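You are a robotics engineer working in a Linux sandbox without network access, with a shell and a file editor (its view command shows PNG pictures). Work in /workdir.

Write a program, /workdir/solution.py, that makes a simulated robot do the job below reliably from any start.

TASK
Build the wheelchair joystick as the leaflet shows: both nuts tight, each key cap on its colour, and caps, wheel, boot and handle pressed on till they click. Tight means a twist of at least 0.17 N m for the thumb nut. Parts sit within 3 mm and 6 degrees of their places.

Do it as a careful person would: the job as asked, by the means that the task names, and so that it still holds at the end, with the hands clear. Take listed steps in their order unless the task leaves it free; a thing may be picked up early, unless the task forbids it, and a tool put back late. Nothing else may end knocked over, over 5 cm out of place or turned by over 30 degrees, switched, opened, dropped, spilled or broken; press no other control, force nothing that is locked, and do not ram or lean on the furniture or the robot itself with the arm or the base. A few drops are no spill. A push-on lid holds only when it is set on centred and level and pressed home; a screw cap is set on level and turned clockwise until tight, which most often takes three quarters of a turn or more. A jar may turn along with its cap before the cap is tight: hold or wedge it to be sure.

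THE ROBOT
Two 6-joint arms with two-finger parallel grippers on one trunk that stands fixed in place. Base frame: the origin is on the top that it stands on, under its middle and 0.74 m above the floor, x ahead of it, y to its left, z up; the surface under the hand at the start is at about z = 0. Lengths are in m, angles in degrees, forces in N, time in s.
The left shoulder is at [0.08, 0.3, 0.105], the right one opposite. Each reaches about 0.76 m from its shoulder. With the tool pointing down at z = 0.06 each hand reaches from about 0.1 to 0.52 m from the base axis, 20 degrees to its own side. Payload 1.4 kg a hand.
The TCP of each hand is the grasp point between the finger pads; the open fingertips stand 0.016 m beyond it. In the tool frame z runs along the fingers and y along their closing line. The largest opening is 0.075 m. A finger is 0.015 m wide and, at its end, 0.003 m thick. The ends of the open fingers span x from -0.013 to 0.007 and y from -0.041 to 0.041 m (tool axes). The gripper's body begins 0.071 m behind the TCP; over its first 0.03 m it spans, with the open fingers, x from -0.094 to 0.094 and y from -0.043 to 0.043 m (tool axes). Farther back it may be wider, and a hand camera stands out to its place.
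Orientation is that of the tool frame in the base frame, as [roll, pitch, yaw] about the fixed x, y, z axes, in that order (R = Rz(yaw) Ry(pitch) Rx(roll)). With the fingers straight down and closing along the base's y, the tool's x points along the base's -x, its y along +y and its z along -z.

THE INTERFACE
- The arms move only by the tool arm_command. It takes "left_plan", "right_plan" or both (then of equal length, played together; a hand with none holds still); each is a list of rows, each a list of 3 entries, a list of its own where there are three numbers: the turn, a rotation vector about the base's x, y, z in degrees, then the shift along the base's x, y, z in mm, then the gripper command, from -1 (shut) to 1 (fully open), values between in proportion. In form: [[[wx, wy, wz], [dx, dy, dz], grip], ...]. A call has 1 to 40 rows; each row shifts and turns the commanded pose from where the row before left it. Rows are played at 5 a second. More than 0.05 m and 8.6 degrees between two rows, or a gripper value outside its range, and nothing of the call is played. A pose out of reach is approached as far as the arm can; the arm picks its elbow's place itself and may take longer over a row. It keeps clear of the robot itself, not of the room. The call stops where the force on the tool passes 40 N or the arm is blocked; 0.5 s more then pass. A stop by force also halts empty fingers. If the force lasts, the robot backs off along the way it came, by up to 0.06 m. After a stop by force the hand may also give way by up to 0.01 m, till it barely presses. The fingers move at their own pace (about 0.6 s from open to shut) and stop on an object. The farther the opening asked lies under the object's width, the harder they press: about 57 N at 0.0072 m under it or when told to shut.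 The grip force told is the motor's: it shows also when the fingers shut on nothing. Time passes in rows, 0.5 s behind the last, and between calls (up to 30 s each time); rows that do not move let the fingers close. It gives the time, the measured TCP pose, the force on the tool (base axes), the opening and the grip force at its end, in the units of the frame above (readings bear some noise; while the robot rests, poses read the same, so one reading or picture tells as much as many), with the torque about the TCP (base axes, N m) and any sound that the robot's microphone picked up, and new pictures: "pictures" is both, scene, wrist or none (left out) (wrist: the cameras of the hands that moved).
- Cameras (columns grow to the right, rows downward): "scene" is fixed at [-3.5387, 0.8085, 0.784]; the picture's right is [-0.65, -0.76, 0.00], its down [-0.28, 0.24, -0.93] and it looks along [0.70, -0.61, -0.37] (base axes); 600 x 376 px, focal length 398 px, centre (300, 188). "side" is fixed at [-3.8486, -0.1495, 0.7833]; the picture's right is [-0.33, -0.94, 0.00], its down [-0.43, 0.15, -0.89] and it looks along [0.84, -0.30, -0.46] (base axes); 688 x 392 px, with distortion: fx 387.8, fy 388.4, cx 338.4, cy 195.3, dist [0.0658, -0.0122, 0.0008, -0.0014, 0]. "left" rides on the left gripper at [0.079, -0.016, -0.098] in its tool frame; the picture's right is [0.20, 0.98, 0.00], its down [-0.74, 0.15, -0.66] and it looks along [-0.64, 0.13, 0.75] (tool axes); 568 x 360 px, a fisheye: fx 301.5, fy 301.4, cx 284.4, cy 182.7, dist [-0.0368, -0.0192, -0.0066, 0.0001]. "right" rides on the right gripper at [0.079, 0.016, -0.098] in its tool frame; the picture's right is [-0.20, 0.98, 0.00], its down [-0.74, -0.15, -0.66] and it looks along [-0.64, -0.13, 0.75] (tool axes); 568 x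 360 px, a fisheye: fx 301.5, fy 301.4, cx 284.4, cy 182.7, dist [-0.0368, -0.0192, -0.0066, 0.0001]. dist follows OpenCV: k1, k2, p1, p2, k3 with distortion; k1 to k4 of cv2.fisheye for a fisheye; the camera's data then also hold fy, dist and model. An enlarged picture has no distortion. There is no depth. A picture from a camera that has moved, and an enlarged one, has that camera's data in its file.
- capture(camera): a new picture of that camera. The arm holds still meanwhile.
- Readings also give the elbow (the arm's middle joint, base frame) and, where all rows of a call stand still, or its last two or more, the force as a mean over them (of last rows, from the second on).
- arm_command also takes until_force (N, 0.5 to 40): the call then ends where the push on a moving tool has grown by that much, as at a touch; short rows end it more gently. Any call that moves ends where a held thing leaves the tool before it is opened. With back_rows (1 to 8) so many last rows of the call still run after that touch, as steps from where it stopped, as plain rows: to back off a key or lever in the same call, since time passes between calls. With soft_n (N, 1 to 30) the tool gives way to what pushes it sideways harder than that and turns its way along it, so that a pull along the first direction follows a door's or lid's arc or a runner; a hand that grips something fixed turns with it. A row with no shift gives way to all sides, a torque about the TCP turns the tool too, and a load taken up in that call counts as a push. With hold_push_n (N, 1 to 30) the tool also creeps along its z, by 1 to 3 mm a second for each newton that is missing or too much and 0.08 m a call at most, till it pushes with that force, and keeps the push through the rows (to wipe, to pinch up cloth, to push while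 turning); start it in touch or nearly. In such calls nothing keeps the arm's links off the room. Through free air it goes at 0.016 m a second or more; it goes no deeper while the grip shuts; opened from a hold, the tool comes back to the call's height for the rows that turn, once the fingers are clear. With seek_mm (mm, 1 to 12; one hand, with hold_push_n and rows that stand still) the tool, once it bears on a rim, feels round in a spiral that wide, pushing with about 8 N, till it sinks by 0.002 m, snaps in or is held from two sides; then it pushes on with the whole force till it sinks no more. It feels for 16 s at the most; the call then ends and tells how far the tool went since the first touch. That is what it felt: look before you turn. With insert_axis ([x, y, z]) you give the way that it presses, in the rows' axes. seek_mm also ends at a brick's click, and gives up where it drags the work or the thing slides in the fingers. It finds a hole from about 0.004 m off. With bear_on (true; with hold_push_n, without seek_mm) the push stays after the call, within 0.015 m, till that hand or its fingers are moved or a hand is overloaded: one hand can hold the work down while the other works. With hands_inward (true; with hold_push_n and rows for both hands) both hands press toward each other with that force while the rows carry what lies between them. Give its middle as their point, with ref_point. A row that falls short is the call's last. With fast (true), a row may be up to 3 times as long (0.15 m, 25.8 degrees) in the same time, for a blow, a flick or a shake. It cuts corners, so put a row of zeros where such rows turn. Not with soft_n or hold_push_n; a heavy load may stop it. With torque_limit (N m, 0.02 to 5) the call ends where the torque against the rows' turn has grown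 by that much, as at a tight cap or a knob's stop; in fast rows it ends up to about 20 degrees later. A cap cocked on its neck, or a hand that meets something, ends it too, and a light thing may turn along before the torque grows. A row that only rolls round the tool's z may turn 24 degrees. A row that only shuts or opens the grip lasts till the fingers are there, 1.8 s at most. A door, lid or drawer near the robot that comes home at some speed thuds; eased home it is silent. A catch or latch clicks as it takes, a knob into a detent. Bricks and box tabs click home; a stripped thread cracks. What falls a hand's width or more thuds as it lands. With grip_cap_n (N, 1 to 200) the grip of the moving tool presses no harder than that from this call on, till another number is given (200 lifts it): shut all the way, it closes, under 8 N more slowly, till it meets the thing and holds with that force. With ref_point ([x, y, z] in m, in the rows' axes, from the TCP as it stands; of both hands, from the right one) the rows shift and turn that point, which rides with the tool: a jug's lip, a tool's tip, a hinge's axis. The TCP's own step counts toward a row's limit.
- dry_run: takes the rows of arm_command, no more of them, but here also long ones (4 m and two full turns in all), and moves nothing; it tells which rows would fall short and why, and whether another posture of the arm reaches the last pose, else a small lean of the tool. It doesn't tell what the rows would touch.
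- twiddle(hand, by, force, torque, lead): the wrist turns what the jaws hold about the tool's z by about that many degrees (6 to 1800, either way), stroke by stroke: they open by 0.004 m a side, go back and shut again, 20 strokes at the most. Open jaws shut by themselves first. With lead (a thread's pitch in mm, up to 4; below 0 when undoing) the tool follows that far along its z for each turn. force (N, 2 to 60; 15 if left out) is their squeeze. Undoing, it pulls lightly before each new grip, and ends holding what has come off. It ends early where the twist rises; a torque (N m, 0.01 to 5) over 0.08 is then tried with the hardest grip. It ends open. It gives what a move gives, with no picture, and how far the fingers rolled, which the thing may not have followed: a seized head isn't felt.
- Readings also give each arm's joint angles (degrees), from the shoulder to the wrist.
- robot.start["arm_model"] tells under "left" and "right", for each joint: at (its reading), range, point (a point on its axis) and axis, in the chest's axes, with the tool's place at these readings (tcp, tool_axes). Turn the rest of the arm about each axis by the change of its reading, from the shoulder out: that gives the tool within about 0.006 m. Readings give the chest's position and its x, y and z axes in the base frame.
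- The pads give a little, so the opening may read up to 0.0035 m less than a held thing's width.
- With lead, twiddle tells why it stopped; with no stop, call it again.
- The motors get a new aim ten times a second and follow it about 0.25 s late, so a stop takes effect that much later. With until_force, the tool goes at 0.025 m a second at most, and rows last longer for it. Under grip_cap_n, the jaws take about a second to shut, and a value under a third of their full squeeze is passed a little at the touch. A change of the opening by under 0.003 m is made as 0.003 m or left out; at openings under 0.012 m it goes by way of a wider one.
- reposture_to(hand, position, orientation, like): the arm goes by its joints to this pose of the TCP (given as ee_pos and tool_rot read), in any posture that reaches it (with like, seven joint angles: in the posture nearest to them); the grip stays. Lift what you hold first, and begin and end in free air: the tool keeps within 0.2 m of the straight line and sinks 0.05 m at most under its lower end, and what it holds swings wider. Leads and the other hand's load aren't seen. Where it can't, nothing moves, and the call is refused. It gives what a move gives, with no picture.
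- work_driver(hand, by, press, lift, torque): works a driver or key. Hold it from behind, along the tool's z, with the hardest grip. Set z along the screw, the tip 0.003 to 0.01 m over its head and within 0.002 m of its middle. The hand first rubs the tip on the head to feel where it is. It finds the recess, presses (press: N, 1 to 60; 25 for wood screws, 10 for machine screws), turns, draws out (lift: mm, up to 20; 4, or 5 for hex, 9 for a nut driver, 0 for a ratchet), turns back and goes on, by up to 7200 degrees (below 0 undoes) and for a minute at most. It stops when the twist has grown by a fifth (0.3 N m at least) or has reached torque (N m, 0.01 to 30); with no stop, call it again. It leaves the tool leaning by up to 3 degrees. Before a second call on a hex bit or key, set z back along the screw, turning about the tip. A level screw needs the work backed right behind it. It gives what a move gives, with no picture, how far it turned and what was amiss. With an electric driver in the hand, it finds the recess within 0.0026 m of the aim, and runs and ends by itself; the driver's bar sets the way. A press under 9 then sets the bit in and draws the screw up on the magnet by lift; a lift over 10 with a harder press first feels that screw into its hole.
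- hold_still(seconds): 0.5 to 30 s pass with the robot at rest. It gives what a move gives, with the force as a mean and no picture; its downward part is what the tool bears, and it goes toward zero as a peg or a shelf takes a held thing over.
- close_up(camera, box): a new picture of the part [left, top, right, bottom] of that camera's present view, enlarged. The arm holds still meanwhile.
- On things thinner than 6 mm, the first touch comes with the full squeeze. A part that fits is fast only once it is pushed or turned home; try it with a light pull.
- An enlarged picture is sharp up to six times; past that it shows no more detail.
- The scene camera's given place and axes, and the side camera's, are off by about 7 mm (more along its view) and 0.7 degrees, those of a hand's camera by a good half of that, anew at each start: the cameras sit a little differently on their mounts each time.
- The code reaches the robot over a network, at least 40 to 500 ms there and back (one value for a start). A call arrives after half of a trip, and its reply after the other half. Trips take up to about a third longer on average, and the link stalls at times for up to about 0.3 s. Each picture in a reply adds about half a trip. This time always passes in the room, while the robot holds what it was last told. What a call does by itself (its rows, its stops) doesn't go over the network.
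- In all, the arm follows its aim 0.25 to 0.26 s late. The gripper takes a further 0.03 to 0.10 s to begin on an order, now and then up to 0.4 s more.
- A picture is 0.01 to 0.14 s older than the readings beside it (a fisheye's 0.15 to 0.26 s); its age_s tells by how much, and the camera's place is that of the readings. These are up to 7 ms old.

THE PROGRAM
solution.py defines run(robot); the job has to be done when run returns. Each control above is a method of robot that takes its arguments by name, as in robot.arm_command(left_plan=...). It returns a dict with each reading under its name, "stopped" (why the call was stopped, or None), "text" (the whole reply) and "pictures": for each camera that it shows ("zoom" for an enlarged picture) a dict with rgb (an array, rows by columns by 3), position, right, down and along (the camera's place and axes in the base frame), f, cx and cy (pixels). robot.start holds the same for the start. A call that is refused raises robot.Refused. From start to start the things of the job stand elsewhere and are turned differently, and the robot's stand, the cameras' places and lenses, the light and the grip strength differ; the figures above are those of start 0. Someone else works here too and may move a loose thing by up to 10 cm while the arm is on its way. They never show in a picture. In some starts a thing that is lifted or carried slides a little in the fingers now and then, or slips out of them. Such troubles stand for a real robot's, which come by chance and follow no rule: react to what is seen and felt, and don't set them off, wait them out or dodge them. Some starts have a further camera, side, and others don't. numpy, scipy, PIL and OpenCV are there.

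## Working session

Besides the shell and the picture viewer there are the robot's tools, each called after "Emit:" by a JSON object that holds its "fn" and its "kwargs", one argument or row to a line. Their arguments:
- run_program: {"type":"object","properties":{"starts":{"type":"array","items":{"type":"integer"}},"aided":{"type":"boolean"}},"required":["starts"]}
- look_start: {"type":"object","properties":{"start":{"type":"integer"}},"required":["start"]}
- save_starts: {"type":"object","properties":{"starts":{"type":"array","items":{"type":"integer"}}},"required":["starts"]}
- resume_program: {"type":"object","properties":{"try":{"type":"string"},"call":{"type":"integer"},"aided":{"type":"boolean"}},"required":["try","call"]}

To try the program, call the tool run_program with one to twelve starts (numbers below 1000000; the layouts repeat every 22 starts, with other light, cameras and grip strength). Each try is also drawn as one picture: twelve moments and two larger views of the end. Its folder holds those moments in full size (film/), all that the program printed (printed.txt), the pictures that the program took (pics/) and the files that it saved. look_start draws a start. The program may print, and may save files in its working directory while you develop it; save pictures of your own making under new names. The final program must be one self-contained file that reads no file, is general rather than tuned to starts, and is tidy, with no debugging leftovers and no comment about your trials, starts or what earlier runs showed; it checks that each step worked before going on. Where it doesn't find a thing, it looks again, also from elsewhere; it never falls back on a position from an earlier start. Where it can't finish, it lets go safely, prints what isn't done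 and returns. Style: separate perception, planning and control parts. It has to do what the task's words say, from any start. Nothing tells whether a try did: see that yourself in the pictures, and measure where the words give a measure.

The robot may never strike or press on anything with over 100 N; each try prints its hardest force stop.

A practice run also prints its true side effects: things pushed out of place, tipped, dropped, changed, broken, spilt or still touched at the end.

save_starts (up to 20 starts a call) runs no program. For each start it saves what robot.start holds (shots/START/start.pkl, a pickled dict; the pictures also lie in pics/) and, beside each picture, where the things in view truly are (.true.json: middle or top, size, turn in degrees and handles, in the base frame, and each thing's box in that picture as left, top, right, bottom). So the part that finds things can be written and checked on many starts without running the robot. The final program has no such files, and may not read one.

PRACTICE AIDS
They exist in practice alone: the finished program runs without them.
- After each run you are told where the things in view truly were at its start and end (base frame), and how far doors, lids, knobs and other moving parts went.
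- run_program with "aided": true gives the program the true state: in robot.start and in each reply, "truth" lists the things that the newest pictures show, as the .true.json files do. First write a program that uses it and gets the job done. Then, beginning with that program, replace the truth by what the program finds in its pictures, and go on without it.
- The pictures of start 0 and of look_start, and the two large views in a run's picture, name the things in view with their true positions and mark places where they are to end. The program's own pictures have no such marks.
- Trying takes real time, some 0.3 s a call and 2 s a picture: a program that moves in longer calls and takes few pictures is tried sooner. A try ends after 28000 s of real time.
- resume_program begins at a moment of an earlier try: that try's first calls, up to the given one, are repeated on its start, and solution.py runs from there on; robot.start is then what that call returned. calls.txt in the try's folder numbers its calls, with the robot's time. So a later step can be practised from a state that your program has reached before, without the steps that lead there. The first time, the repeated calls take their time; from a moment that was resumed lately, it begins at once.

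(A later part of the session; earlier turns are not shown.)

```bash
cd /workdir; cat src/g_control.py src/b_models.py
```

```text
# ======================================================================================================================
# Control: moving one arm
# ======================================================================================================================

class Arm:
    """One arm with its gripper and camera. Poses given to it and read from it are true ones, not the motors'."""

    def __init__(self, robot, name):
        self.robot, self.name, self.reply = robot, name, robot.start
        self.linkage = Linkage(robot.start["arm_model"][name], np.array(robot.start["chest position"]))
        self.lens = Picture(robot.start["pictures"][name])
        self.calibration = Calibration(self.linkage, inverse(self.told) @ self.lens.told)
        self.aim, self.opening, self.pushed = self.told, OPEN, np.zeros(3)
        self.held = self.hold = None
        self.parked, self.sounds = False, ""

    def read(self, what):
        return np.array(self.reply[f"{self.name}_{what}"], float)

    @property
    def told(self):
        return pose(self.read("ee_pos"), Rotation.from_euler("xyz", self.read("tool_rot"), degrees=True).as_matrix())

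    @property
    def width(self):
        return max(float(self.read("width")), 0.0)

    @property
    def angles(self):
        return self.linkage.angles(self.told)

    @property
    def tool(self):
        return self.calibration.true_tool(self.angles)

    @property
    def aim_angles(self):
        return self.linkage.angles(self.aim)

    @property
    def aimed(self):
        return self.calibration.true_tool(self.aim_angles)

    @property
    def load(self):
        """Where the held part is."""
        return self.tool @ self.hold

    def outline_points(self):
        points = hand_points(max(self.width, self.opening))
        return np.r_[points, apply(self.hold, self.held.kind.skin)] if self.held else points

    def note(self, reply):
        """Keeps a reply's readings. Tells why the move ended early, if it did."""
        self.reply, self.parked = reply, False
        self.sounds += str(reply.get("heard", ""))
        log(self.name, "reply", note(self))  # DEBUG
        trouble = reply["stopped"] or next((key for key in reply if "out of reach" in key), None)
        if trouble:
            self.aim, self.pushed = self.told, np.zeros(3)
        if self.held and self.width < 0.4 * self.held.kind.grips[0].width:
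            thing, self.held = self.held, None
            thing.lose(self.load)
            raise Setback(f"the {thing.kind.name} slipped out of the fingers")
        return trouble

    def rows(self, aims):
        steps = (step_between(a, b) for a, b in zip([self.aim, *aims], aims))
        return [[(step[:3] / DEG).tolist(), (step[3:] / MM).tolist(), 2 * self.opening / OPEN - 1] for step in steps]

    def can_follow(self, path):
        """Asks the robot whether a path of motor angles keeps clear of the robot itself."""
        picks = np.unique(np.linspace(0, len(path) - 1, 30).round().astype(int))
        reply = self.robot.dry_run(**{f"{self.name}_plan": self.rows([self.linkage.tool(path[k]) for k in picks])})
        log("dry", reply["text"][:200])  # DEBUG
        return "would fall short" not in reply["text"]

    def play(self, aims, **options):
        """Plays one row for each motor pose."""
        for first in range(0, len(aims), 40):
            reply = self.robot.arm_command(**{f"{self.name}_plan": self.rows(aims[first:first + 40])}, **options)
            self.aim = aims[first:first + 40][-1]
            trouble = self.note(reply)
            if trouble:
                return trouble
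        return None

    def follow(self, path, pace=1.0, rest=3):
        """Follows a path of motor angles, starting and ending gently, then rests for some rows."""
        path = np.array([self.aim_angles] + list(path))
        tools = [self.linkage.tool(angles) for angles in path]
        steps = np.array([step_between(a, b) for a, b in zip(tools, tools[1:])])
        lengths = np.maximum(np.linalg.norm(steps[:, 3:], axis=1) / 0.03, np.linalg.norm(steps[:, :3], axis=1) / 0.12)
        marks = np.r_[0, np.cumsum(lengths / pace + 1e-9)]
        ramp = [0.25, 0.5, 0.75] if marks[-1] > 2 else []
        rows = np.r_[ramp, np.ones(int(np.ceil(max(marks[-1] - 2 * sum(ramp), 0)))), ramp[::-1]]
        times = np.cumsum(rows) / rows.sum() * marks[-1]
        aims = [self.linkage.tool(np.array([np.interp(t, marks, column) for column in path.T])) for t in times]
        return self.play(aims + aims[-1:] * rest)

    def slide(self, goal, pace=0.35):
        """Moves the tool's aim in a straight line."""
        path = straight(self, self.aimed, goal)
        if path is None:
            raise Setback("a straight move is out of reach")
        if self.follow(path, pace):
            raise Setback("the hand was stopped")

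    def guide(self, goal):
        """Moves the tool by what it lacks to a pose, which makes up for how it trails its aim."""
        self.slide(nudge(self.aimed, step_between(self.tool, goal)))

    def settle(self, goal, sideways, upward=1.5 * MM):
        """Brings the tool to a pose, judged at the fingertips or under the held part. Tells how much too high it is."""
        points = apply(self.hold, self.held.kind.box[::2]) if self.held else np.array([(0, 0, 16 * MM)])
        self.guide(goal)
        for left in range(5, -1, -1):
            miss = apply(goal, points) - apply(self.tool, points)
            log("   miss", miss.mean(0) / MM, np.linalg.norm(miss[:, :2], axis=1).max() / MM)  # DEBUG
            there = np.linalg.norm(miss[:, :2], axis=1).max() < sideways and abs(miss[:, 2].mean()) < upward
            if there or not left or self.tool[2, 3] - self.aimed[2, 3] > 8 * MM:
                return -miss[:, 2].mean()
            self.slide(nudge(self.aimed, np.r_[0, 0, step_between(self.tool, goal)[2], miss.mean(0)]))

    def lift(self, rise):
        """Draws the hand up and back along its fingers; at the end of its reach it also draws in."""
        inward = unit((self.linkage.base - self.aimed[:3, 3]) * (1, 1, 0))
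        rise = np.clip(TRAVEL_HEIGHT - self.aimed[2, 3], 0, rise)
        goals = (pose(inward * drawn) @ above(self.aimed, rise) for drawn in np.arange(0, 0.08, 0.005))
        self.slide(next((goal for goal in goals if straight(self, self.aimed, goal)), self.aimed))

    def push(self, angles, force, rest=2, slant=0.0):
        """Ramps to a downward push with the arm in a posture. The slant is its sideways share, as a vector."""
        goal, rise = force * (np.array([0, 0, -1.0]) + slant), force + self.pushed[2]
        levels = np.linspace(self.pushed, goal, 2 + int(max(rise / 4, -rise / 8)))[1:]
        aims = [self.linkage.tool(self.calibration.pushing(angles, level)) for level in levels]
        self.pushed = goal
        return self.play(aims + aims[-1:] * rest)

    def twist(self, path, torque):
        """Follows a path under the present push till the twist rises. Tells whether it did."""
        aims = [self.linkage.tool(self.calibration.pushing(angles, self.pushed)) for angles in path]
        return self.play(aims + aims[-1:] * 2, torque_limit=torque)

    def ease(self, path):
        """Takes the push off, at the posture of a path that the arm has got to."""
        self.push(min(path, key=lambda angles: abs(angles[5] - self.angles[5])), 0, 1)

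    def shut(self, force=FULL_GRIP):
        self.opening = 0.0
        self.play([self.aim] * 2, grip_cap_n=force)

    def open(self, opening):
        """Lets go of what is held, and opens the fingers."""
        self.held, self.opening = None, min(opening, OPEN)
        self.play([self.aim] * 2, grip_cap_n=FULL_GRIP)

    def snap(self, points=None):
        """A picture from the hand's camera: the whole view, or enlarged round some points."""
        box = None
        if points is not None:
            self.lens.camera = self.tool @ self.calibration.mount
            pixels = np.clip(self.lens.pixels(points), 0, self.lens.size)
            low, high = pixels.min(0) - 20, pixels.max(0) + 20
            side = max((high - low).max(), 90)
            if side < 300:
                corner = np.clip((low + high - side) / 2, 0, self.lens.size - side - 1)
                box = [int(value) for value in np.r_[corner, corner + side]]
        if box is None:
            picture = Picture(self.robot.capture(camera=self.name)["pictures"][self.name])
        else:
            picture = Picture(self.robot.close_up(camera=self.name, box=box)["pictures"]["zoom"])
        picture.calibration, picture.opening, picture.told_tool = self.calibration, self.width, self.told
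        picture.load = (self.held.kind.pieces, self.hold) if self.held else None
        self.calibration.place(picture)
        if self.calibration.table_colour is not None:
            weigh_light(picture)
        return picture


# ======================================================================================================================
# Part models. Colours are relative to the table top's.
# ======================================================================================================================

TABLE = np.ones(3)
DARK = np.array([0.27, 0.30, 0.36])
BLACK = np.array([0.21, 0.22, 0.26])
SHELL = np.array([0.32, 0.36, 0.46])
PANEL = np.array([0.72, 0.80, 0.99])
PALE = np.array([0.95, 1.03, 1.24])
PEARL = np.array([0.90, 0.96, 1.15])
STEEL = np.array([1.05, 1.12, 1.32])
BRASS = np.array([0.85, 0.66, 0.20])
BLUE = np.array([0.28, 0.52, 1.10])
ORANGE = np.array([1.15, 0.63, 0.25])
RED = np.array([0.88, 0.28, 0.29])
YELLOW = np.array([1.10, 0.98, 0.26])
GREEN = np.array([0.30, 0.68, 0.40])
LACQUER = np.array([0.22, 0.50, 0.32])
OPEN = 75 * MM
FULL_GRIP = 200


@functools.lru_cache(maxsize=40)
def hand_model(opening):
    """The fingers and the gripper's body in the tool frame, for an opening in millimetres."""
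    def level(z, back, front_thickness, back_thickness):
        face = 1.33 * (16 - z) / 50
        return [(back, face, z), (6, face, z), (6, front_thickness, z), (back, back_thickness, z)]

    tip = level(15.7, -5.3, 1.9, 1.5) + [(5.4, 1.6, 16)] + level(14.7, -6.3, 2.7, 2.5)
    levels = [tip, level(-10, -29.8, 7, 4.5), level(-25, -44, 13.3, 8), level(-46, -68, 22.7, 12),
              level(-72, -94, 24, 20)]
    pieces = [Piece([(x, side * (y + opening / 2), z) for x, y, z in levels[k] + levels[k + 1]], DARK, k < 3)
              for side in (-1, 1) for k in range(4)]
    return pieces + [Piece(block(104, 88, -130, -66, x=-42), DARK, False)]


def hand_points(opening):
    """Points along the hand's lower edges and under its body and camera, for checking clearance."""
    levels = np.array([(16, -6, 3), (-10, -30, 7), (-25, -44, 13.5), (-46, -68, 23), (-68, -94, 24)])
    heights = np.arange(16, -69, -6.0)
    back, thickness = (np.interp(-heights, -levels[:, 0], levels[:, k]) for k in (1, 2))
    fingers = [(x, side * (opening / MM / 2 + y), z) for z, b, t in zip(heights, back, thickness)
               for x, y in ((6, 0), (6, t), (b, 0), (b, 0.7 * t), (b / 2 + 3, t)) for side in (-1, 1)]
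    body = itertools.product(np.linspace(-94, 12, 9), np.linspace(-56, 56, 9), (-70,))
    camera = itertools.product(np.linspace(30, 100, 6), np.linspace(-38, 38, 7), (-72,))
    return np.array(fingers + list(body) + list(camera)) * MM


class Grip:
    """Where the fingers take a part, in millimetres: their tips' height, the width, and the hand's possible yaws.

    The hand comes in over the part's top, unless it comes astride a thin part.
    """

    def __init__(self, tips, width, yaws, x=0.0, y=0.0, force=FULL_GRIP, astride=False):
        self.tips = np.array([x, y, tips]) * MM
        self.width, self.yaws, self.force, self.astride = width * MM, yaws, force, astride

    def tool(self, yaw, lean=0.0):
        """The tool's pose in the part's frame. It leans about the closing line, toward the fins if positive."""
        rise = 6 * MM * (np.cos(lean * DEG) + abs(np.sin(lean * DEG)))
        return pose(self.tips + (0, 0, rise)) @ about("z", yaw) @ about("y", -lean) @ DOWN @ shift(z=-10 * MM)


class Kind:
    """A kind of part. Its frame lies in the middle of its underside.

    period is the yaw after which it repeats, and level the height in millimetres at which it is looked for.
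    """

    def __init__(self, name, pieces, period, grips, level):
        self.name, self.pieces, self.period, self.grips, self.level = name, pieces, period, grips, level * MM
        self.corners = np.concatenate([piece.points for piece in pieces])
        self.low, self.high = self.corners.min(0), self.corners.max(0)
        self.long = self.high[0] > 0.06
        self.upright, self.rest = self, np.eye(4)
        self.box = np.array(list(itertools.product(*zip(self.low, self.high))))
        self.skin = np.array(list(itertools.product(
            *(np.linspace(a, b, 2 + int((b - a) / (12 * MM))) for a, b in zip(self.low[:2], self.high[:2])),
            (self.low[2], self.high[2]))))


def tipped(kind, rest, grips, level):
    """A kind as it lies on its side; rest is the upright kind's frame in the new one."""
    pieces = [Piece(apply(rest, piece.points) / MM, piece.colour, piece.traced) for piece in kind.pieces]
    result = Kind("lying " + kind.name, pieces, 360, grips, level)
    result.upright, result.rest = kind, rest
    return result


def disc(radius, z, x=0.0, y=0.0):
    return lathe([(radius, z - 0.02), (radius, z)], x, y)


def peg(radius, bottom, top, chamfer, x=0.0, y=0.0):
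    return lathe([(radius, bottom), (radius, top - chamfer), (radius - chamfer, top)], x, y)


ANY_YAW = tuple(range(0, 360, 15))
STUDS = (-76.9, 76.9)
KEYS = {"green": (GREEN, -18), "yellow": (YELLOW, 0), "red": (RED, 18)}

CASE_SHELL = np.array(slab(180, 56, 7.9, [(3.1, 0), (0.4, 2.8), (0, 33.2), (0.75, 34)]))

CASE = Kind("case", [
    Piece(CASE_SHELL[CASE_SHELL[:, 2] < 3], DARK),
    *(Piece(CASE_SHELL[CASE_SHELL[:, 0] * side > 0], DARK) for side in (-1, 1)),
    *(Piece(CASE_SHELL[CASE_SHELL[:, 1] * side > 24.5], DARK) for side in (-1, 1)),
    *(Piece(lathe([(6.5, 3), (6.5, 34)], x, sides=12), DARK, False) for x in STUDS),
    Piece([(-90 - z, y, x + 17.5) for x, y, z in lathe([(4.8, -1), (4.8, 11.8)], sides=16)], BLACK),
    *(Piece(peg(3, 34.5, 55, 0.8, x), STEEL) for x in STUDS),
], 360, [Grip(12, 56, (0, 180), x) for x in (0, -25, 25, -45, 45)], 15)

BOARD = Kind("circuit board", [
    Piece(block(58, 42, 0, 1.6), LACQUER),
    Piece(slab(17.8, 17.8, 0.7, [(0, 1.6), (0, 19.2), (0.5, 19.7)], y=-1.9), BLACK),
    *(Piece(peg(3.4, 1.6, 10.7, 0.4, x, -12), STEEL) for x in (-21, 21)),
    *(Piece(disc(2.6, 1.65, x, 13), 0.7 * TABLE, False) for x in (-21, 21)),
], 360, [Grip(7, 18, (0, 180), y=-2), Grip(12.5, 18, (90, 270), y=-2)], 2)

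UNIT = Kind("stick unit", [
    Piece(slab(32, 32, 0.6, [(0, 0), (0, 22.8), (0.4, 23.2)]), BLUE),
    Piece(lathe([(11, 23.2), (10.2, 25.2), (8.2, 27), (5, 28.2)]), BLACK),
    Piece(peg(5, 28.2, 85.6, 1), np.array([0.95, 0.98, 1.08])),
], 90, [Grip(52, 10, ANY_YAW), Grip(31, 10, ANY_YAW, astride=True)], 15)

COVER = Kind("cover", [
    Piece(slab(180, 56, 8.1, [(0, 0), (0, 9.3), (0.6, 9.9)]), SHELL),
    Piece(block(64, 52, 9.9, 9.95, x=-30), PANEL),
    *(Piece(disc(8.3, 10, -12, y), colour) for colour, y in KEYS.values()),
    *(Piece(peg(3, 10, 15.8, 1, -12, y), PALE) for _, y in KEYS.values()),
    Piece(peg(3, 10, 18.8, 1.3, -43), PANEL),
    Piece(lathe([(16.3, 9.9), (16.3, 15)], 30), SHELL),
], 360, [Grip(2.5, 56, (0, 180), x) for x in (0, -20, 20, -40, 40)], 9)

NUT = Kind("thumb nut", [
    Piece(lathe([(10.4, 3.4), (10.9, 3.9), (10.9, 12.5), (10.4, 13)]), BRASS),
    Piece(disc(3.27, 13.05), np.array([0.4, 0.2, 0.05])),
    Piece(lathe([(7, 0), (7, 3.4)]), 0.6 * BRASS, False),
], 0, [Grip(4, 21.5, ANY_YAW)], 9)

CAPS = {name: Kind(name + " cap", [Piece(lathe([(6.7, 0), (7, 0.3), (7, 10.7), (5.8, 12)]), colour)], 0,
                   [Grip(4, 14, ANY_YAW)], 9) for name, (colour, _) in KEYS.items()}

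WHEEL = Kind("speed wheel", [Piece(lathe([(10.85, 0), (10.85, 15), (9.85, 16)]), PEARL)], 0,
             [Grip(4.5, 21.5, ANY_YAW)], 15)

BOOT = Kind("rubber boot", [
    Piece(lathe([(21.3, 0), (21.3, 8.4), (16, 11)]), BLACK),
    Piece(lathe([(16.3, 10.5), (18.4, 12.6), (13.4, 15.2)]), BLACK),
    Piece(lathe([(13.5, 15), (15.5, 17), (10.5, 19.7)]), BLACK),
    Piece(lathe([(10, 20), (11.9, 22), (6.3, 26)]), BLACK),
], 0, [Grip(3.5, 42.5, ANY_YAW, force=10)], 9)

HANDLE = Kind("handle", [
    Piece(lathe([(10.3, 0), (10.1, 16)]), ORANGE),
    Piece(lathe([(10.1, 16), (15.2, 29), (16.2, 39), (12.7, 47), (5.6, 50.4)]), ORANGE),
], 0, [Grip(20, 32, ANY_YAW)], 15)
LYING_HANDLE = tipped(HANDLE, shift(z=14.5 * MM) @ about("y", 79.5) @ shift(z=-25 * MM), [Grip(8, 32, (0, 180), 12)], 15)

PARTS = [COVER, CASE, BOARD, UNIT, HANDLE, BOOT, NUT, NUT, WHEEL, *CAPS.values()]

RESTING = {kind: [kind] for kind in (CASE, BOARD, UNIT, COVER, NUT, WHEEL, BOOT, *CAPS.values())}
RESTING[HANDLE] = [LYING_HANDLE, HANDLE]


class Step:
    """A step of the leaflet: a part, the part that bears it, its seat there, and how it is made fast.

    heights, in millimetres over the seat: where the part is clear of all, where its fit begins, and where it rests.
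    The hand takes the given yaw in the host's frame. A spigot is a pin, in the seat's frame, that the part goes over.
    """

    def __init__(self, kind, host, seat, heights, fastening=None, yaw=0, spigot=None):
        self.kind, self.host, self.fastening, self.yaw, self.spigot = kind, host, fastening, yaw, spigot
        self.seat = pose(np.array(seat) * MM)
        self.clear, self.mouth, self.rest = np.array(heights) * MM
        self.aside = 65 * MM if kind.long else kind.high[1] + 13 * MM if spigot else 0.0


def stick_over(seat):
    return UNIT, [Piece(peg(5, 36 - seat, 55.6 - seat, 1), UNIT.pieces[-1].colour)]


STEPS = [
    Step(BOARD, CASE, (-31, 0, 8), (47, 7, 0)),
    Step(UNIT, CASE, (30, 0, 4), (51, 8, 0)),
    Step(COVER, CASE, (0, 0, 34), (56, 21, 0)),
    *(Step(NUT, COVER, (x, 0, 9.9), (14, 11, 5.5), "screw", spigot=(CASE, [Piece(peg(3, 0, 11.1, 0.8), STEEL)]))
      for x in STUDS),
    *(Step(CAPS[name], COVER, (-12, y, 9.9), (13, 6, 1), "press", 90) for name, (_, y) in KEYS.items()),
    Step(WHEEL, COVER, (-43, 0, 9.9), (16, 9, 1.5), "press"),
    Step(BOOT, COVER, (30, 0, 9.9), (46, 22, 5), "press", spigot=stick_over(9.9)),
    Step(HANDLE, COVER, (30, 0, 40), (16, 15.6, 1), "press", spigot=stick_over(40)),
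]

LEAFLET_WIDTH, LEAFLET_LEAN = 0.42, 26.8
```

```bash
cd /workdir; cat src/e_finding.py src/e_world.py
```

```text
# ======================================================================================================================
# Perception: finding the parts
# ======================================================================================================================

CELL = 2.5 * MM
EMPHASIS = np.array([0.5, 1, 1], np.float32)  # Brightness counts less than hue, since shadows change it.
WORK_AREA = np.array([(-0.06, -0.92), (0.76, 0.74)])


class Thing:
    """A part on the table.

    It is built once it is in its seat, fast once it has clicked or is tight, and lost while its place is not known.
    """

    def __init__(self, kind, frame, lost=False):
        self.kind, self.pose, self.built, self.fast, self.lost = kind, frame, kind is CASE, False, lost

    def lose(self, frame):
        """Notes that the thing got away near a pose. The case takes along what is built on it."""
        self.lost = True
        if self.kind is not CASE:
            self.pose, self.built = frame, False

    @property
    def body(self):
        return self.kind.pieces, self.pose

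    @property
    def middle(self):
        return apply(self.pose, (self.kind.low + self.kind.high) / 2)

    def covers(self, points, margin=0.0):
        """Which points lie in the thing's box, widened by a margin."""
        local = apply(inverse(self.pose), points)
        return np.all((local > self.kind.low - margin) & (local < self.kind.high + margin), axis=-1)


class Chart:
    """The table as a set of pictures shows it, drawn from above on a grid."""

    def __init__(self, pictures, blinds, area=WORK_AREA):
        self.pictures, self.low = pictures, area[0]
        self.places = np.stack(np.meshgrid(*(np.arange(a, b, CELL) for a, b in area.T), indexing="ij"), axis=-1)
        self.clear = [self.clear_view(picture, blinds) for picture in pictures]
        self.levels = {}

    @staticmethod
    def clear_view(picture, blinds):
        """A coarse mask of the pixels that show neither the hand nor one of the blinds."""
        grid = np.mgrid[2:picture.size[0]:4, 2:picture.size[1]:4].T
        pixels = grid.reshape(-1, 2)
        depth = first_hits(picture.riders + blinds, picture.camera[:3, 3], picture.rays(pixels))[0]
        mask = (np.isinf(depth) & picture.inside(pixels, 0)).reshape(grid.shape[:2]).astype(np.uint8)
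        return cv2.erode(mask, np.ones((3, 3))) > 0

    def samples(self, height):
        """For each picture: the cells that it shows at a height, their pixels, and how much they count."""
        places = np.c_[self.places.reshape(-1, 2), np.full(self.places[..., 0].size, height)]
        for picture, clear in zip(self.pictures, self.clear):
            eye = picture.camera[:3, 3]
            squares = np.sum((places - eye) ** 2, axis=1)
            cells = np.flatnonzero(squares < (2.3 * (eye[2] - height)) ** 2)
            pixels = picture.pixels(places[cells])
            keep = picture.inside(pixels)
            cells, pixels = cells[keep], pixels[keep].round().astype(int)
            keep = clear[tuple(np.minimum(pixels[:, ::-1] // 4, np.array(clear.shape) - 1).T)]
            yield picture, cells[keep], tuple(pixels[keep, ::-1].T), (0.06 / squares[cells[keep]]) ** 2

    def level(self, height):
        """Each cell's mean colour at a height; cells that no picture shows look like bare table."""
        if height not in self.levels:
            total, weight = np.zeros((self.places[..., 0].size, 3)), np.full((self.places[..., 0].size, 1), 1e-6)
            for picture, cells, pixels, weights in self.samples(height):
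                total[cells] += (picture.colours[pixels] - OPPONENT @ TABLE) * weights[:, None]
                weight[cells, 0] += weights
            self.levels[height] = (total / weight).reshape(*self.places.shape[:2], 3).astype(np.float32)
        return self.levels[height]

    def bare(self):
        """Which cells were seen as bare table, and which were seen at all."""
        votes, views = np.zeros((2, self.places[..., 0].size))
        for picture, cells, pixels, _ in self.samples(0.0):
            votes[cells] += picture.table_top()[pixels]
            views[cells] += 1
        return (votes > 0.3 * views).reshape(self.places.shape[:2]), (views > 0).reshape(self.places.shape[:2])

    def candidates(self, kind, count):
        """The poses at which the chart looks most like a part, each with its likeness."""
        stride = 2 if kind.high[0] > 0.015 else 1
        image = cv2.blur(self.level(kind.level), (stride, stride))[::stride, ::stride] * EMPHASIS
        layers = cv2.split(image)
        energy = sum(layer ** 2 for layer in layers)
        best, best_yaw = np.full(energy.shape, -9.0), np.zeros(energy.shape)
        colours, weights = top_view(kind, stride * CELL)
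        for yaw in np.arange(0, max(kind.period, 1), 7.5 if kind.long else 18):
            spin = cv2.getRotationMatrix2D((len(weights) // 2,) * 2, float(yaw), 1)
            pattern, mask = (cv2.warpAffine(layer, spin, weights.shape) for layer in (colours * EMPHASIS, weights))
            mask /= mask.sum()
            pattern -= np.tensordot(mask, pattern, 2)
            shared = sum(cv2.filter2D(layer, -1, pattern[..., c] * mask) for c, layer in enumerate(layers))
            variance = cv2.filter2D(energy, -1, mask) - sum(cv2.filter2D(layer, -1, mask) ** 2 for layer in layers)
            likeness = (2 * shared - variance) / np.sum(pattern ** 2 * mask[..., None])
            best_yaw[likeness > best] = yaw
            best = np.maximum(best, likeness)
        peaks = np.argwhere((best == cv2.dilate(best, np.ones((9, 9)))) & (best > 0.15))
        peaks = sorted(map(tuple, peaks), key=lambda peak: -best[peak])[:count]
        return [(flat_pose(*self.places[::stride, ::stride][peak], best_yaw[peak]), best[peak]) for peak in peaks]


@functools.lru_cache(maxsize=None)
def top_view(kind, cell):
    """A part's colours from above as they differ from the table's, and weights for it and for a ring round it."""
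    half = int(np.linalg.norm(kind.corners[:, :2], axis=1).max() / cell) + 8
    side = (np.arange(4 * (2 * half + 1)) - 1.5 - 4 * half) * cell / 4
    places = np.stack(np.meshgrid(side, side, [0], indexing="ij"), axis=-1).reshape(-1, 3)
    pieces = [piece for piece in kind.pieces if piece.points[:, 2].min() < kind.level + 8 * MM]
    eye = np.array([0, 0, 5.0])
    depth, colours, _ = first_hits([(pieces, np.eye(4))], eye, unit(places - eye))
    layers = np.c_[(colours - TABLE) @ OPPONENT.T, np.isfinite(depth)].astype(np.float32)
    layers = cv2.resize(layers.reshape(len(side), len(side), 4), (2 * half + 1,) * 2, interpolation=cv2.INTER_AREA)
    inside = layers[..., 3]
    gap = 1 + int(kind.level / (7 * MM))
    outer, inner = (cv2.dilate(inside, cv2.getStructuringElement(cv2.MORPH_ELLIPSE, (2 * k + 1,) * 2))
                    for k in (gap + 3, gap))
    return cv2.GaussianBlur(layers[..., :3], (0, 0), 0.8), inside + (outer - inner) * inside.sum() / (outer - inner).sum()


def best_views(pictures, frame, kind, count):
    """The nearest pictures that show a part."""
    points = apply(frame, np.r_[kind.box * 0.6, [(kind.low + kind.high) / 2]])
    rated = []
    for picture in pictures:
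        eye = picture.camera[:3, 3]
        seen = picture.inside(picture.pixels(points), 6)
        seen &= np.isinf(first_hits(picture.riders, eye, unit(points - eye))[0])
        if seen.mean() > 0.5 and np.linalg.norm(points[-1] - eye) < 0.6:
            rated.append((np.linalg.norm(points[-1] - eye) / seen.mean(), picture))
    return [picture for _, picture in sorted(rated, key=lambda entry: entry[0])[:count]]


def verify(pictures, kind, frame, others):
    """Fits a part near a rough pose, and turned end for end if that may be so."""
    views = best_views(pictures, frame, kind, 5)
    starts = [frame, nudge(frame, (0, 0, np.pi, 0, 0, 0))] if kind.period == 360 else [frame]
    searches = np.array([16, 12, 9, 6, 4, 3, 2, 1.5][0 if kind.high[2] > 0.03 else 3:]) * MM
    fits = [fit_outline(views, kind.pieces, start, (0.5, 0.5, 8, 8, 8, 3), others, searches) for start in starts]
    return max(fits, key=lambda fit: fit.length)


def find(chart, kinds, known):
    """The best supported sighting of a part, in any of its ways to rest, that is none of the known things."""
    def taken(place):
        return any(thing.covers((*place[:2, 3], thing.middle[2])) for thing in known)

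    best = (0.9, None)
    for kind in kinds:
        for frame, likeness in chart.candidates(kind, 6):
            if likeness + 0.9 <= best[0] or taken(frame):
                continue
            fit = verify(chart.pictures, kind, frame, [thing.body for thing in known])
            log("   candidate", kind.name, frame[:3, 3] / MM, likeness, fit.support, fit.length / MM, fit.pose[2, 3] / MM)  # DEBUG
            if fit.good(0.35) and likeness + fit.support > best[0] and not taken(fit.pose):
                best = likeness + fit.support, Thing(kind, fit.pose)
    return best[1]


def refit(picture, kind, frame, others, spread):
    """Fits a part that stands level within a millimetre or two of a pose."""
    return fit_outline([picture], kind.pieces, levelled(frame), spread, others + picture.riders,
                       np.array([2, 1, 0.6]) * MM)


def follow_up(picture, kind, frame, others):
    """Fits a part that may have shifted by some millimetres. Its height and lean are let go last."""
    rough = fit_outline([picture], kind.pieces, levelled(frame), (0.03, 0.03, 3, 4, 4, 0.03), others + picture.riders,
                        np.array([6, 4, 2]) * MM)
    return fit_outline([picture], kind.pieces, rough.pose, (0.3, 0.3, 2, 2, 2, 0.3), others + picture.riders,
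                       np.array([1.2, 1, 0.6]) * MM)


def refit_in_hand(picture, kind, hold, others, lifted):
    """A held part's pose in the tool's frame.

    One camera cannot tell a small part's shift along the pads from a shift downward. But while the part stands on the
    table only the first can happen, and once it is lifted only the second; a big part may then also pitch.
    """
    level = about("z", yaw_of(picture.tool @ about("z", 90)) - 90)
    big = kind.long or kind.high[2] > 30 * MM
    spread = (0.2, 4, 0.4, 1.5, 0.3, 3) if lifted and big else (0.2, 0.3, 0.4, 0.05, 0.3, 3) if lifted else (
        0.2, 0.3, 0.4, 1.5, 0.3, 0.1)

    def fitted(drop, pitch):
        start = nudge(picture.tool, np.r_[level[:3, 1] * pitch * DEG, 0, 0, -drop * MM]) @ hold
        fit = fit_outline([picture], kind.pieces, start, spread, others + [picture.hand],
                          np.array([3, 2, 1, 0.6]) * MM, level)
        fit.pose = inverse(picture.tool) @ fit.pose
        return fit

    firm = fitted(0, 0)
    starts = itertools.product((0, 5, 10, 15), (0, -6, 6) if big else (0,)) if lifted and firm.support < 0.85 else ()
    slid = max((fitted(*start) for start in starts), key=lambda fit: fit.merit, default=firm)
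    log("   in hand", kind.name, "firm", step_between(hold, firm.pose) / U, firm.support, "slid", step_between(hold, slid.pose) / U, slid.support)  # DEBUG
    return slid if slid.good(max(firm.support + 0.15, 0.6)) else firm


def find_spigot(picture, pieces, seat, others):
    """The seat's pose as the pin on it shows it."""
    fit = fit_outline([picture], pieces, seat, (0.01, 0.01, 0.01, 1.2, 1.2, 0.1), others + picture.riders,
                      np.array([2.5, 1.5, 1, 0.6]) * MM)
    log("   spigot", step_between(seat, fit.pose)[3:] / MM, fit.support, fit.weakest, fit.length / MM); show(picture, pieces, fit)  # DEBUG
    return fit.pose if fit.good(0.5, 8 * MM) else seat


def merged(things):
    """One kind made of several things as they stand, in the frame of the first."""
    pieces = [Piece(apply(inverse(things[0].pose) @ thing.pose, piece.points) / MM, piece.colour, piece.traced)
              for thing in things for piece in thing.kind.pieces]
    return Kind("joystick", pieces, 360, [], 43 if any(thing.kind is COVER for thing in things) else 15)


def pocket_contrast(pictures, frame):
    """How strongly the pictures show walls across the floor of a case, at the end where its pocket belongs."""
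    floor, steps = apply(frame, np.mgrid[6:55, -8:9:2, 7:8].reshape(3, -1).T * MM), [0.0]
    for picture in pictures:
        eye, pixels = picture.camera[:3, 3], picture.pixels(floor)
        depth = first_hits([(CASE.pieces, frame), *picture.riders], eye, unit(floor - eye))[0]
        seen = picture.inside(pixels, 4) & (depth > np.linalg.norm(floor - eye, axis=1))
        profile = np.where(seen, picture.sample(pixels)[:, 0], np.nan).reshape(49, -1).mean(1)
        steps += [step for step in np.abs(np.diff(np.log(profile[::2] + 0.02), 2)) if np.isfinite(step)]
    return np.mean(steps)


def rest_on_table(thing, pictures, others):
    """Fits a thing again now that the table's height is known well."""
    views = best_views(pictures, thing.pose, thing.kind, 6)
    place = thing.pose[:3, 3]
    if views:
        place = views[0].on_level(views[0].pixels(place), 0.0)[0]
    thing.pose = fit_outline(views, thing.kind.pieces, flat_pose(*place[:2], yaw_of(thing.pose)),
                             (0.05, 0.05, 5, 4, 4, 0.3), others, np.array([4, 3, 2, 1.5]) * MM).pose
    if thing.kind is CASE:
        turned = thing.pose @ about("z", 180)
        if pocket_contrast(views, turned) > max(2 * pocket_contrast(views, thing.pose), 0.05):
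            thing.pose = turned


def anchors_of(things, pictures):
    """Points of known height on the parts, with the ray to them in every picture that shows them well."""
    anchors = []
    for thing in things:
        kind, others = thing.kind, [other.body for other in things if other is not thing]
        ends = (-0.06, 0.06) if kind.long else (0.0,)
        marks = np.array([(x, 0, kind.level) for x in ends])
        rays = [[] for _ in marks]
        for picture in best_views(pictures, thing.pose, kind, 12):
            fit = fit_outline([picture], kind.pieces, thing.pose, (0.2, 0.2, 0.3, 1.5, 1.5, 0.5), others,
                              np.array([2, 1.5, 1]) * MM)
            for mark, own in zip(apply(fit.pose, marks), rays):
                if fit.good(0.7, 25 * MM) and picture.inside(picture.pixels(mark), 12)[0]:
                    own.append((pictures.index(picture), unit(apply(inverse(picture.camera), mark))))
        anchors += [((*mark[:2], kind.level), own) for mark, own in zip(apply(thing.pose, marks), rays) if len(own) > 1]
    return anchors


WALL_GAP = 20 * MM


class World:
    """What is known of the table top."""

    def __init__(self, arms):
        self.arms, self.things = arms, []
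        post = [Piece(lathe([(55, 0), (55, 600)], sides=12), DARK, False)]
        self.mast = (post, np.eye(4))
        self.pedestals = {arm.name: ([Piece(lathe([(38, 0), (50, 85), (50, 125), (35, 160)], sides=12), DARK, False)],
                                     shift(*arm.linkage.base[:2])) for arm in arms}
        self.leaflet = []
        self.places = self.bare = None
        self.edges = np.array([(1.0, 0.0, -2.0)])

    @property
    def fixtures(self):
        return [self.mast, *self.pedestals.values(), *self.leaflet]

    @property
    def built(self):
        return sorted((thing for thing in self.things if thing.built), key=lambda thing: thing.kind is not CASE)

    @property
    def loose(self):
        return [thing for thing in self.things if not thing.built and not thing.lost]

    def bodies(self, *but):
        return [thing.body for thing in self.built + self.loose if thing not in but]

    def part(self, kind):
        return next(thing for thing in self.things if thing.kind.upright is kind)

    def with_only(self, *things):
        """The same table with no loose parts on it but these."""
        result = copy.copy(self)
        result.things = [thing for thing in self.things if thing.built or thing in things]
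        return result

    def group(self, thing):
        """What moves along with a thing."""
        return self.built if thing.built else [thing]

    def sight(self, thing):
        """The shape by which a thing is seen, and the things in that shape: a covered case is seen with all on it."""
        if thing.kind is CASE and self.part(COVER).built:
            return merged(self.built), self.built
        return thing.kind, [thing]

    def move(self, thing, frame):
        change = frame @ inverse(thing.pose)
        for moved in self.group(thing):
            moved.pose = frame if moved is thing else change @ moved.pose

    def obstacles(self, arm, ignore=()):
        """The parts that an arm may meet, and the other hand; that is parked before this one moves."""
        others = [(hand_model(round(OPEN / MM)), other.tool) for other in self.arms if other is not arm and other.parked]
        return others + self.bodies(*(self.group(arm.held) if arm.held else ()), *ignore)

    def footprint(self, thing, margin=0.0):
        return thing.covers(np.dstack([self.places, np.full(self.places.shape[:2], thing.middle[2])]), margin)

    def learn_table(self, chart):
        """Notes where the table top is bare but for the parts, and the edges beyond which there may be a wall."""
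        bare, seen = chart.bare()
        self.places = chart.places
        for thing in self.built + self.loose:
            bare |= self.footprint(thing, 6 * MM + 0.7 * min(thing.kind.high[2], 0.04)) & seen
        broad = cv2.morphologyEx(cv2.medianBlur(bare.astype(np.uint8), 5), cv2.MORPH_OPEN, np.ones((9, 9)))
        patch = cv2.connectedComponents(broad)[1]
        self.bare = patch == 1 + np.bincount(patch.ravel())[1:].argmax()
        edges = ConvexHull(self.places[self.bare]).equations
        self.edges = edges[edges[:, 0] > -0.5]

    def wall_gap(self, points):
        return WALL_GAP - (points[:, :2] @ self.edges[:, :2].T + self.edges[:, 2]).max()

    def free_space(self, ignore=()):
        """A function that tells how far points on the table are from anything on it and from its edge."""
        free = self.bare.copy()
        for thing in self.built + self.loose:
            if thing not in ignore:
                free &= ~self.footprint(thing)
        room = cv2.distanceTransform(np.pad(free, 1).astype(np.uint8), cv2.DIST_L2, 5) * CELL

        def room_at(points):
            cells = np.clip((points[..., :2] - self.places[0, 0]) / CELL + 1.5, 0, np.array(room.shape) - 1).astype(int)
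            return room[cells[..., 0], cells[..., 1]]

        return room_at


def find_leaflet(landmarks):
    """The leaning leaflet, as a wedge that surely holds it, from the landmarks printed on it."""
    points = landmarks[(landmarks[:, 2] > 0.015) & (landmarks[:, 2] < 0.28) & (landmarks[:, 0] > 0.1)
                       & (np.linalg.norm(landmarks[:, :2], axis=1) < 1.0)]
    lean, best = np.tan(LEAFLET_LEAN * DEG), (12, None)
    for yaw in np.arange(0, 360, 0.5):
        local = apply(about("z", -yaw), points)
        depth = local[:, 1] - lean * local[:, 2]
        together = np.abs(depth - depth[:, None]) < 6 * MM
        count = (together & (depth > 0.1)).sum(1)
        if len(points) and count.max() > best[0]:
            on = together[count.argmax()]
            best = count.max(), (yaw, np.median(depth[on]), np.sort(local[on, 0]))
    if best[1] is None:
        return []
    yaw, depth, sideways = best[1]
    middle = np.median(sideways)
    sideways = sideways[np.abs(sideways - middle) < 0.75 * LEAFLET_WIDTH]
    low, high = sideways[1] - 0.01, sideways[-2] + 0.01
    ends = np.array([min(low, high - LEAFLET_WIDTH), max(high, low + LEAFLET_WIDTH)]) / MM
    wedge = Piece([(x, y, z) for x in ends for y, z in ((-3, 0), (133, 268), (196, 0))], PALE, False)
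    return [([wedge], about("z", yaw) @ shift(y=depth))]
```

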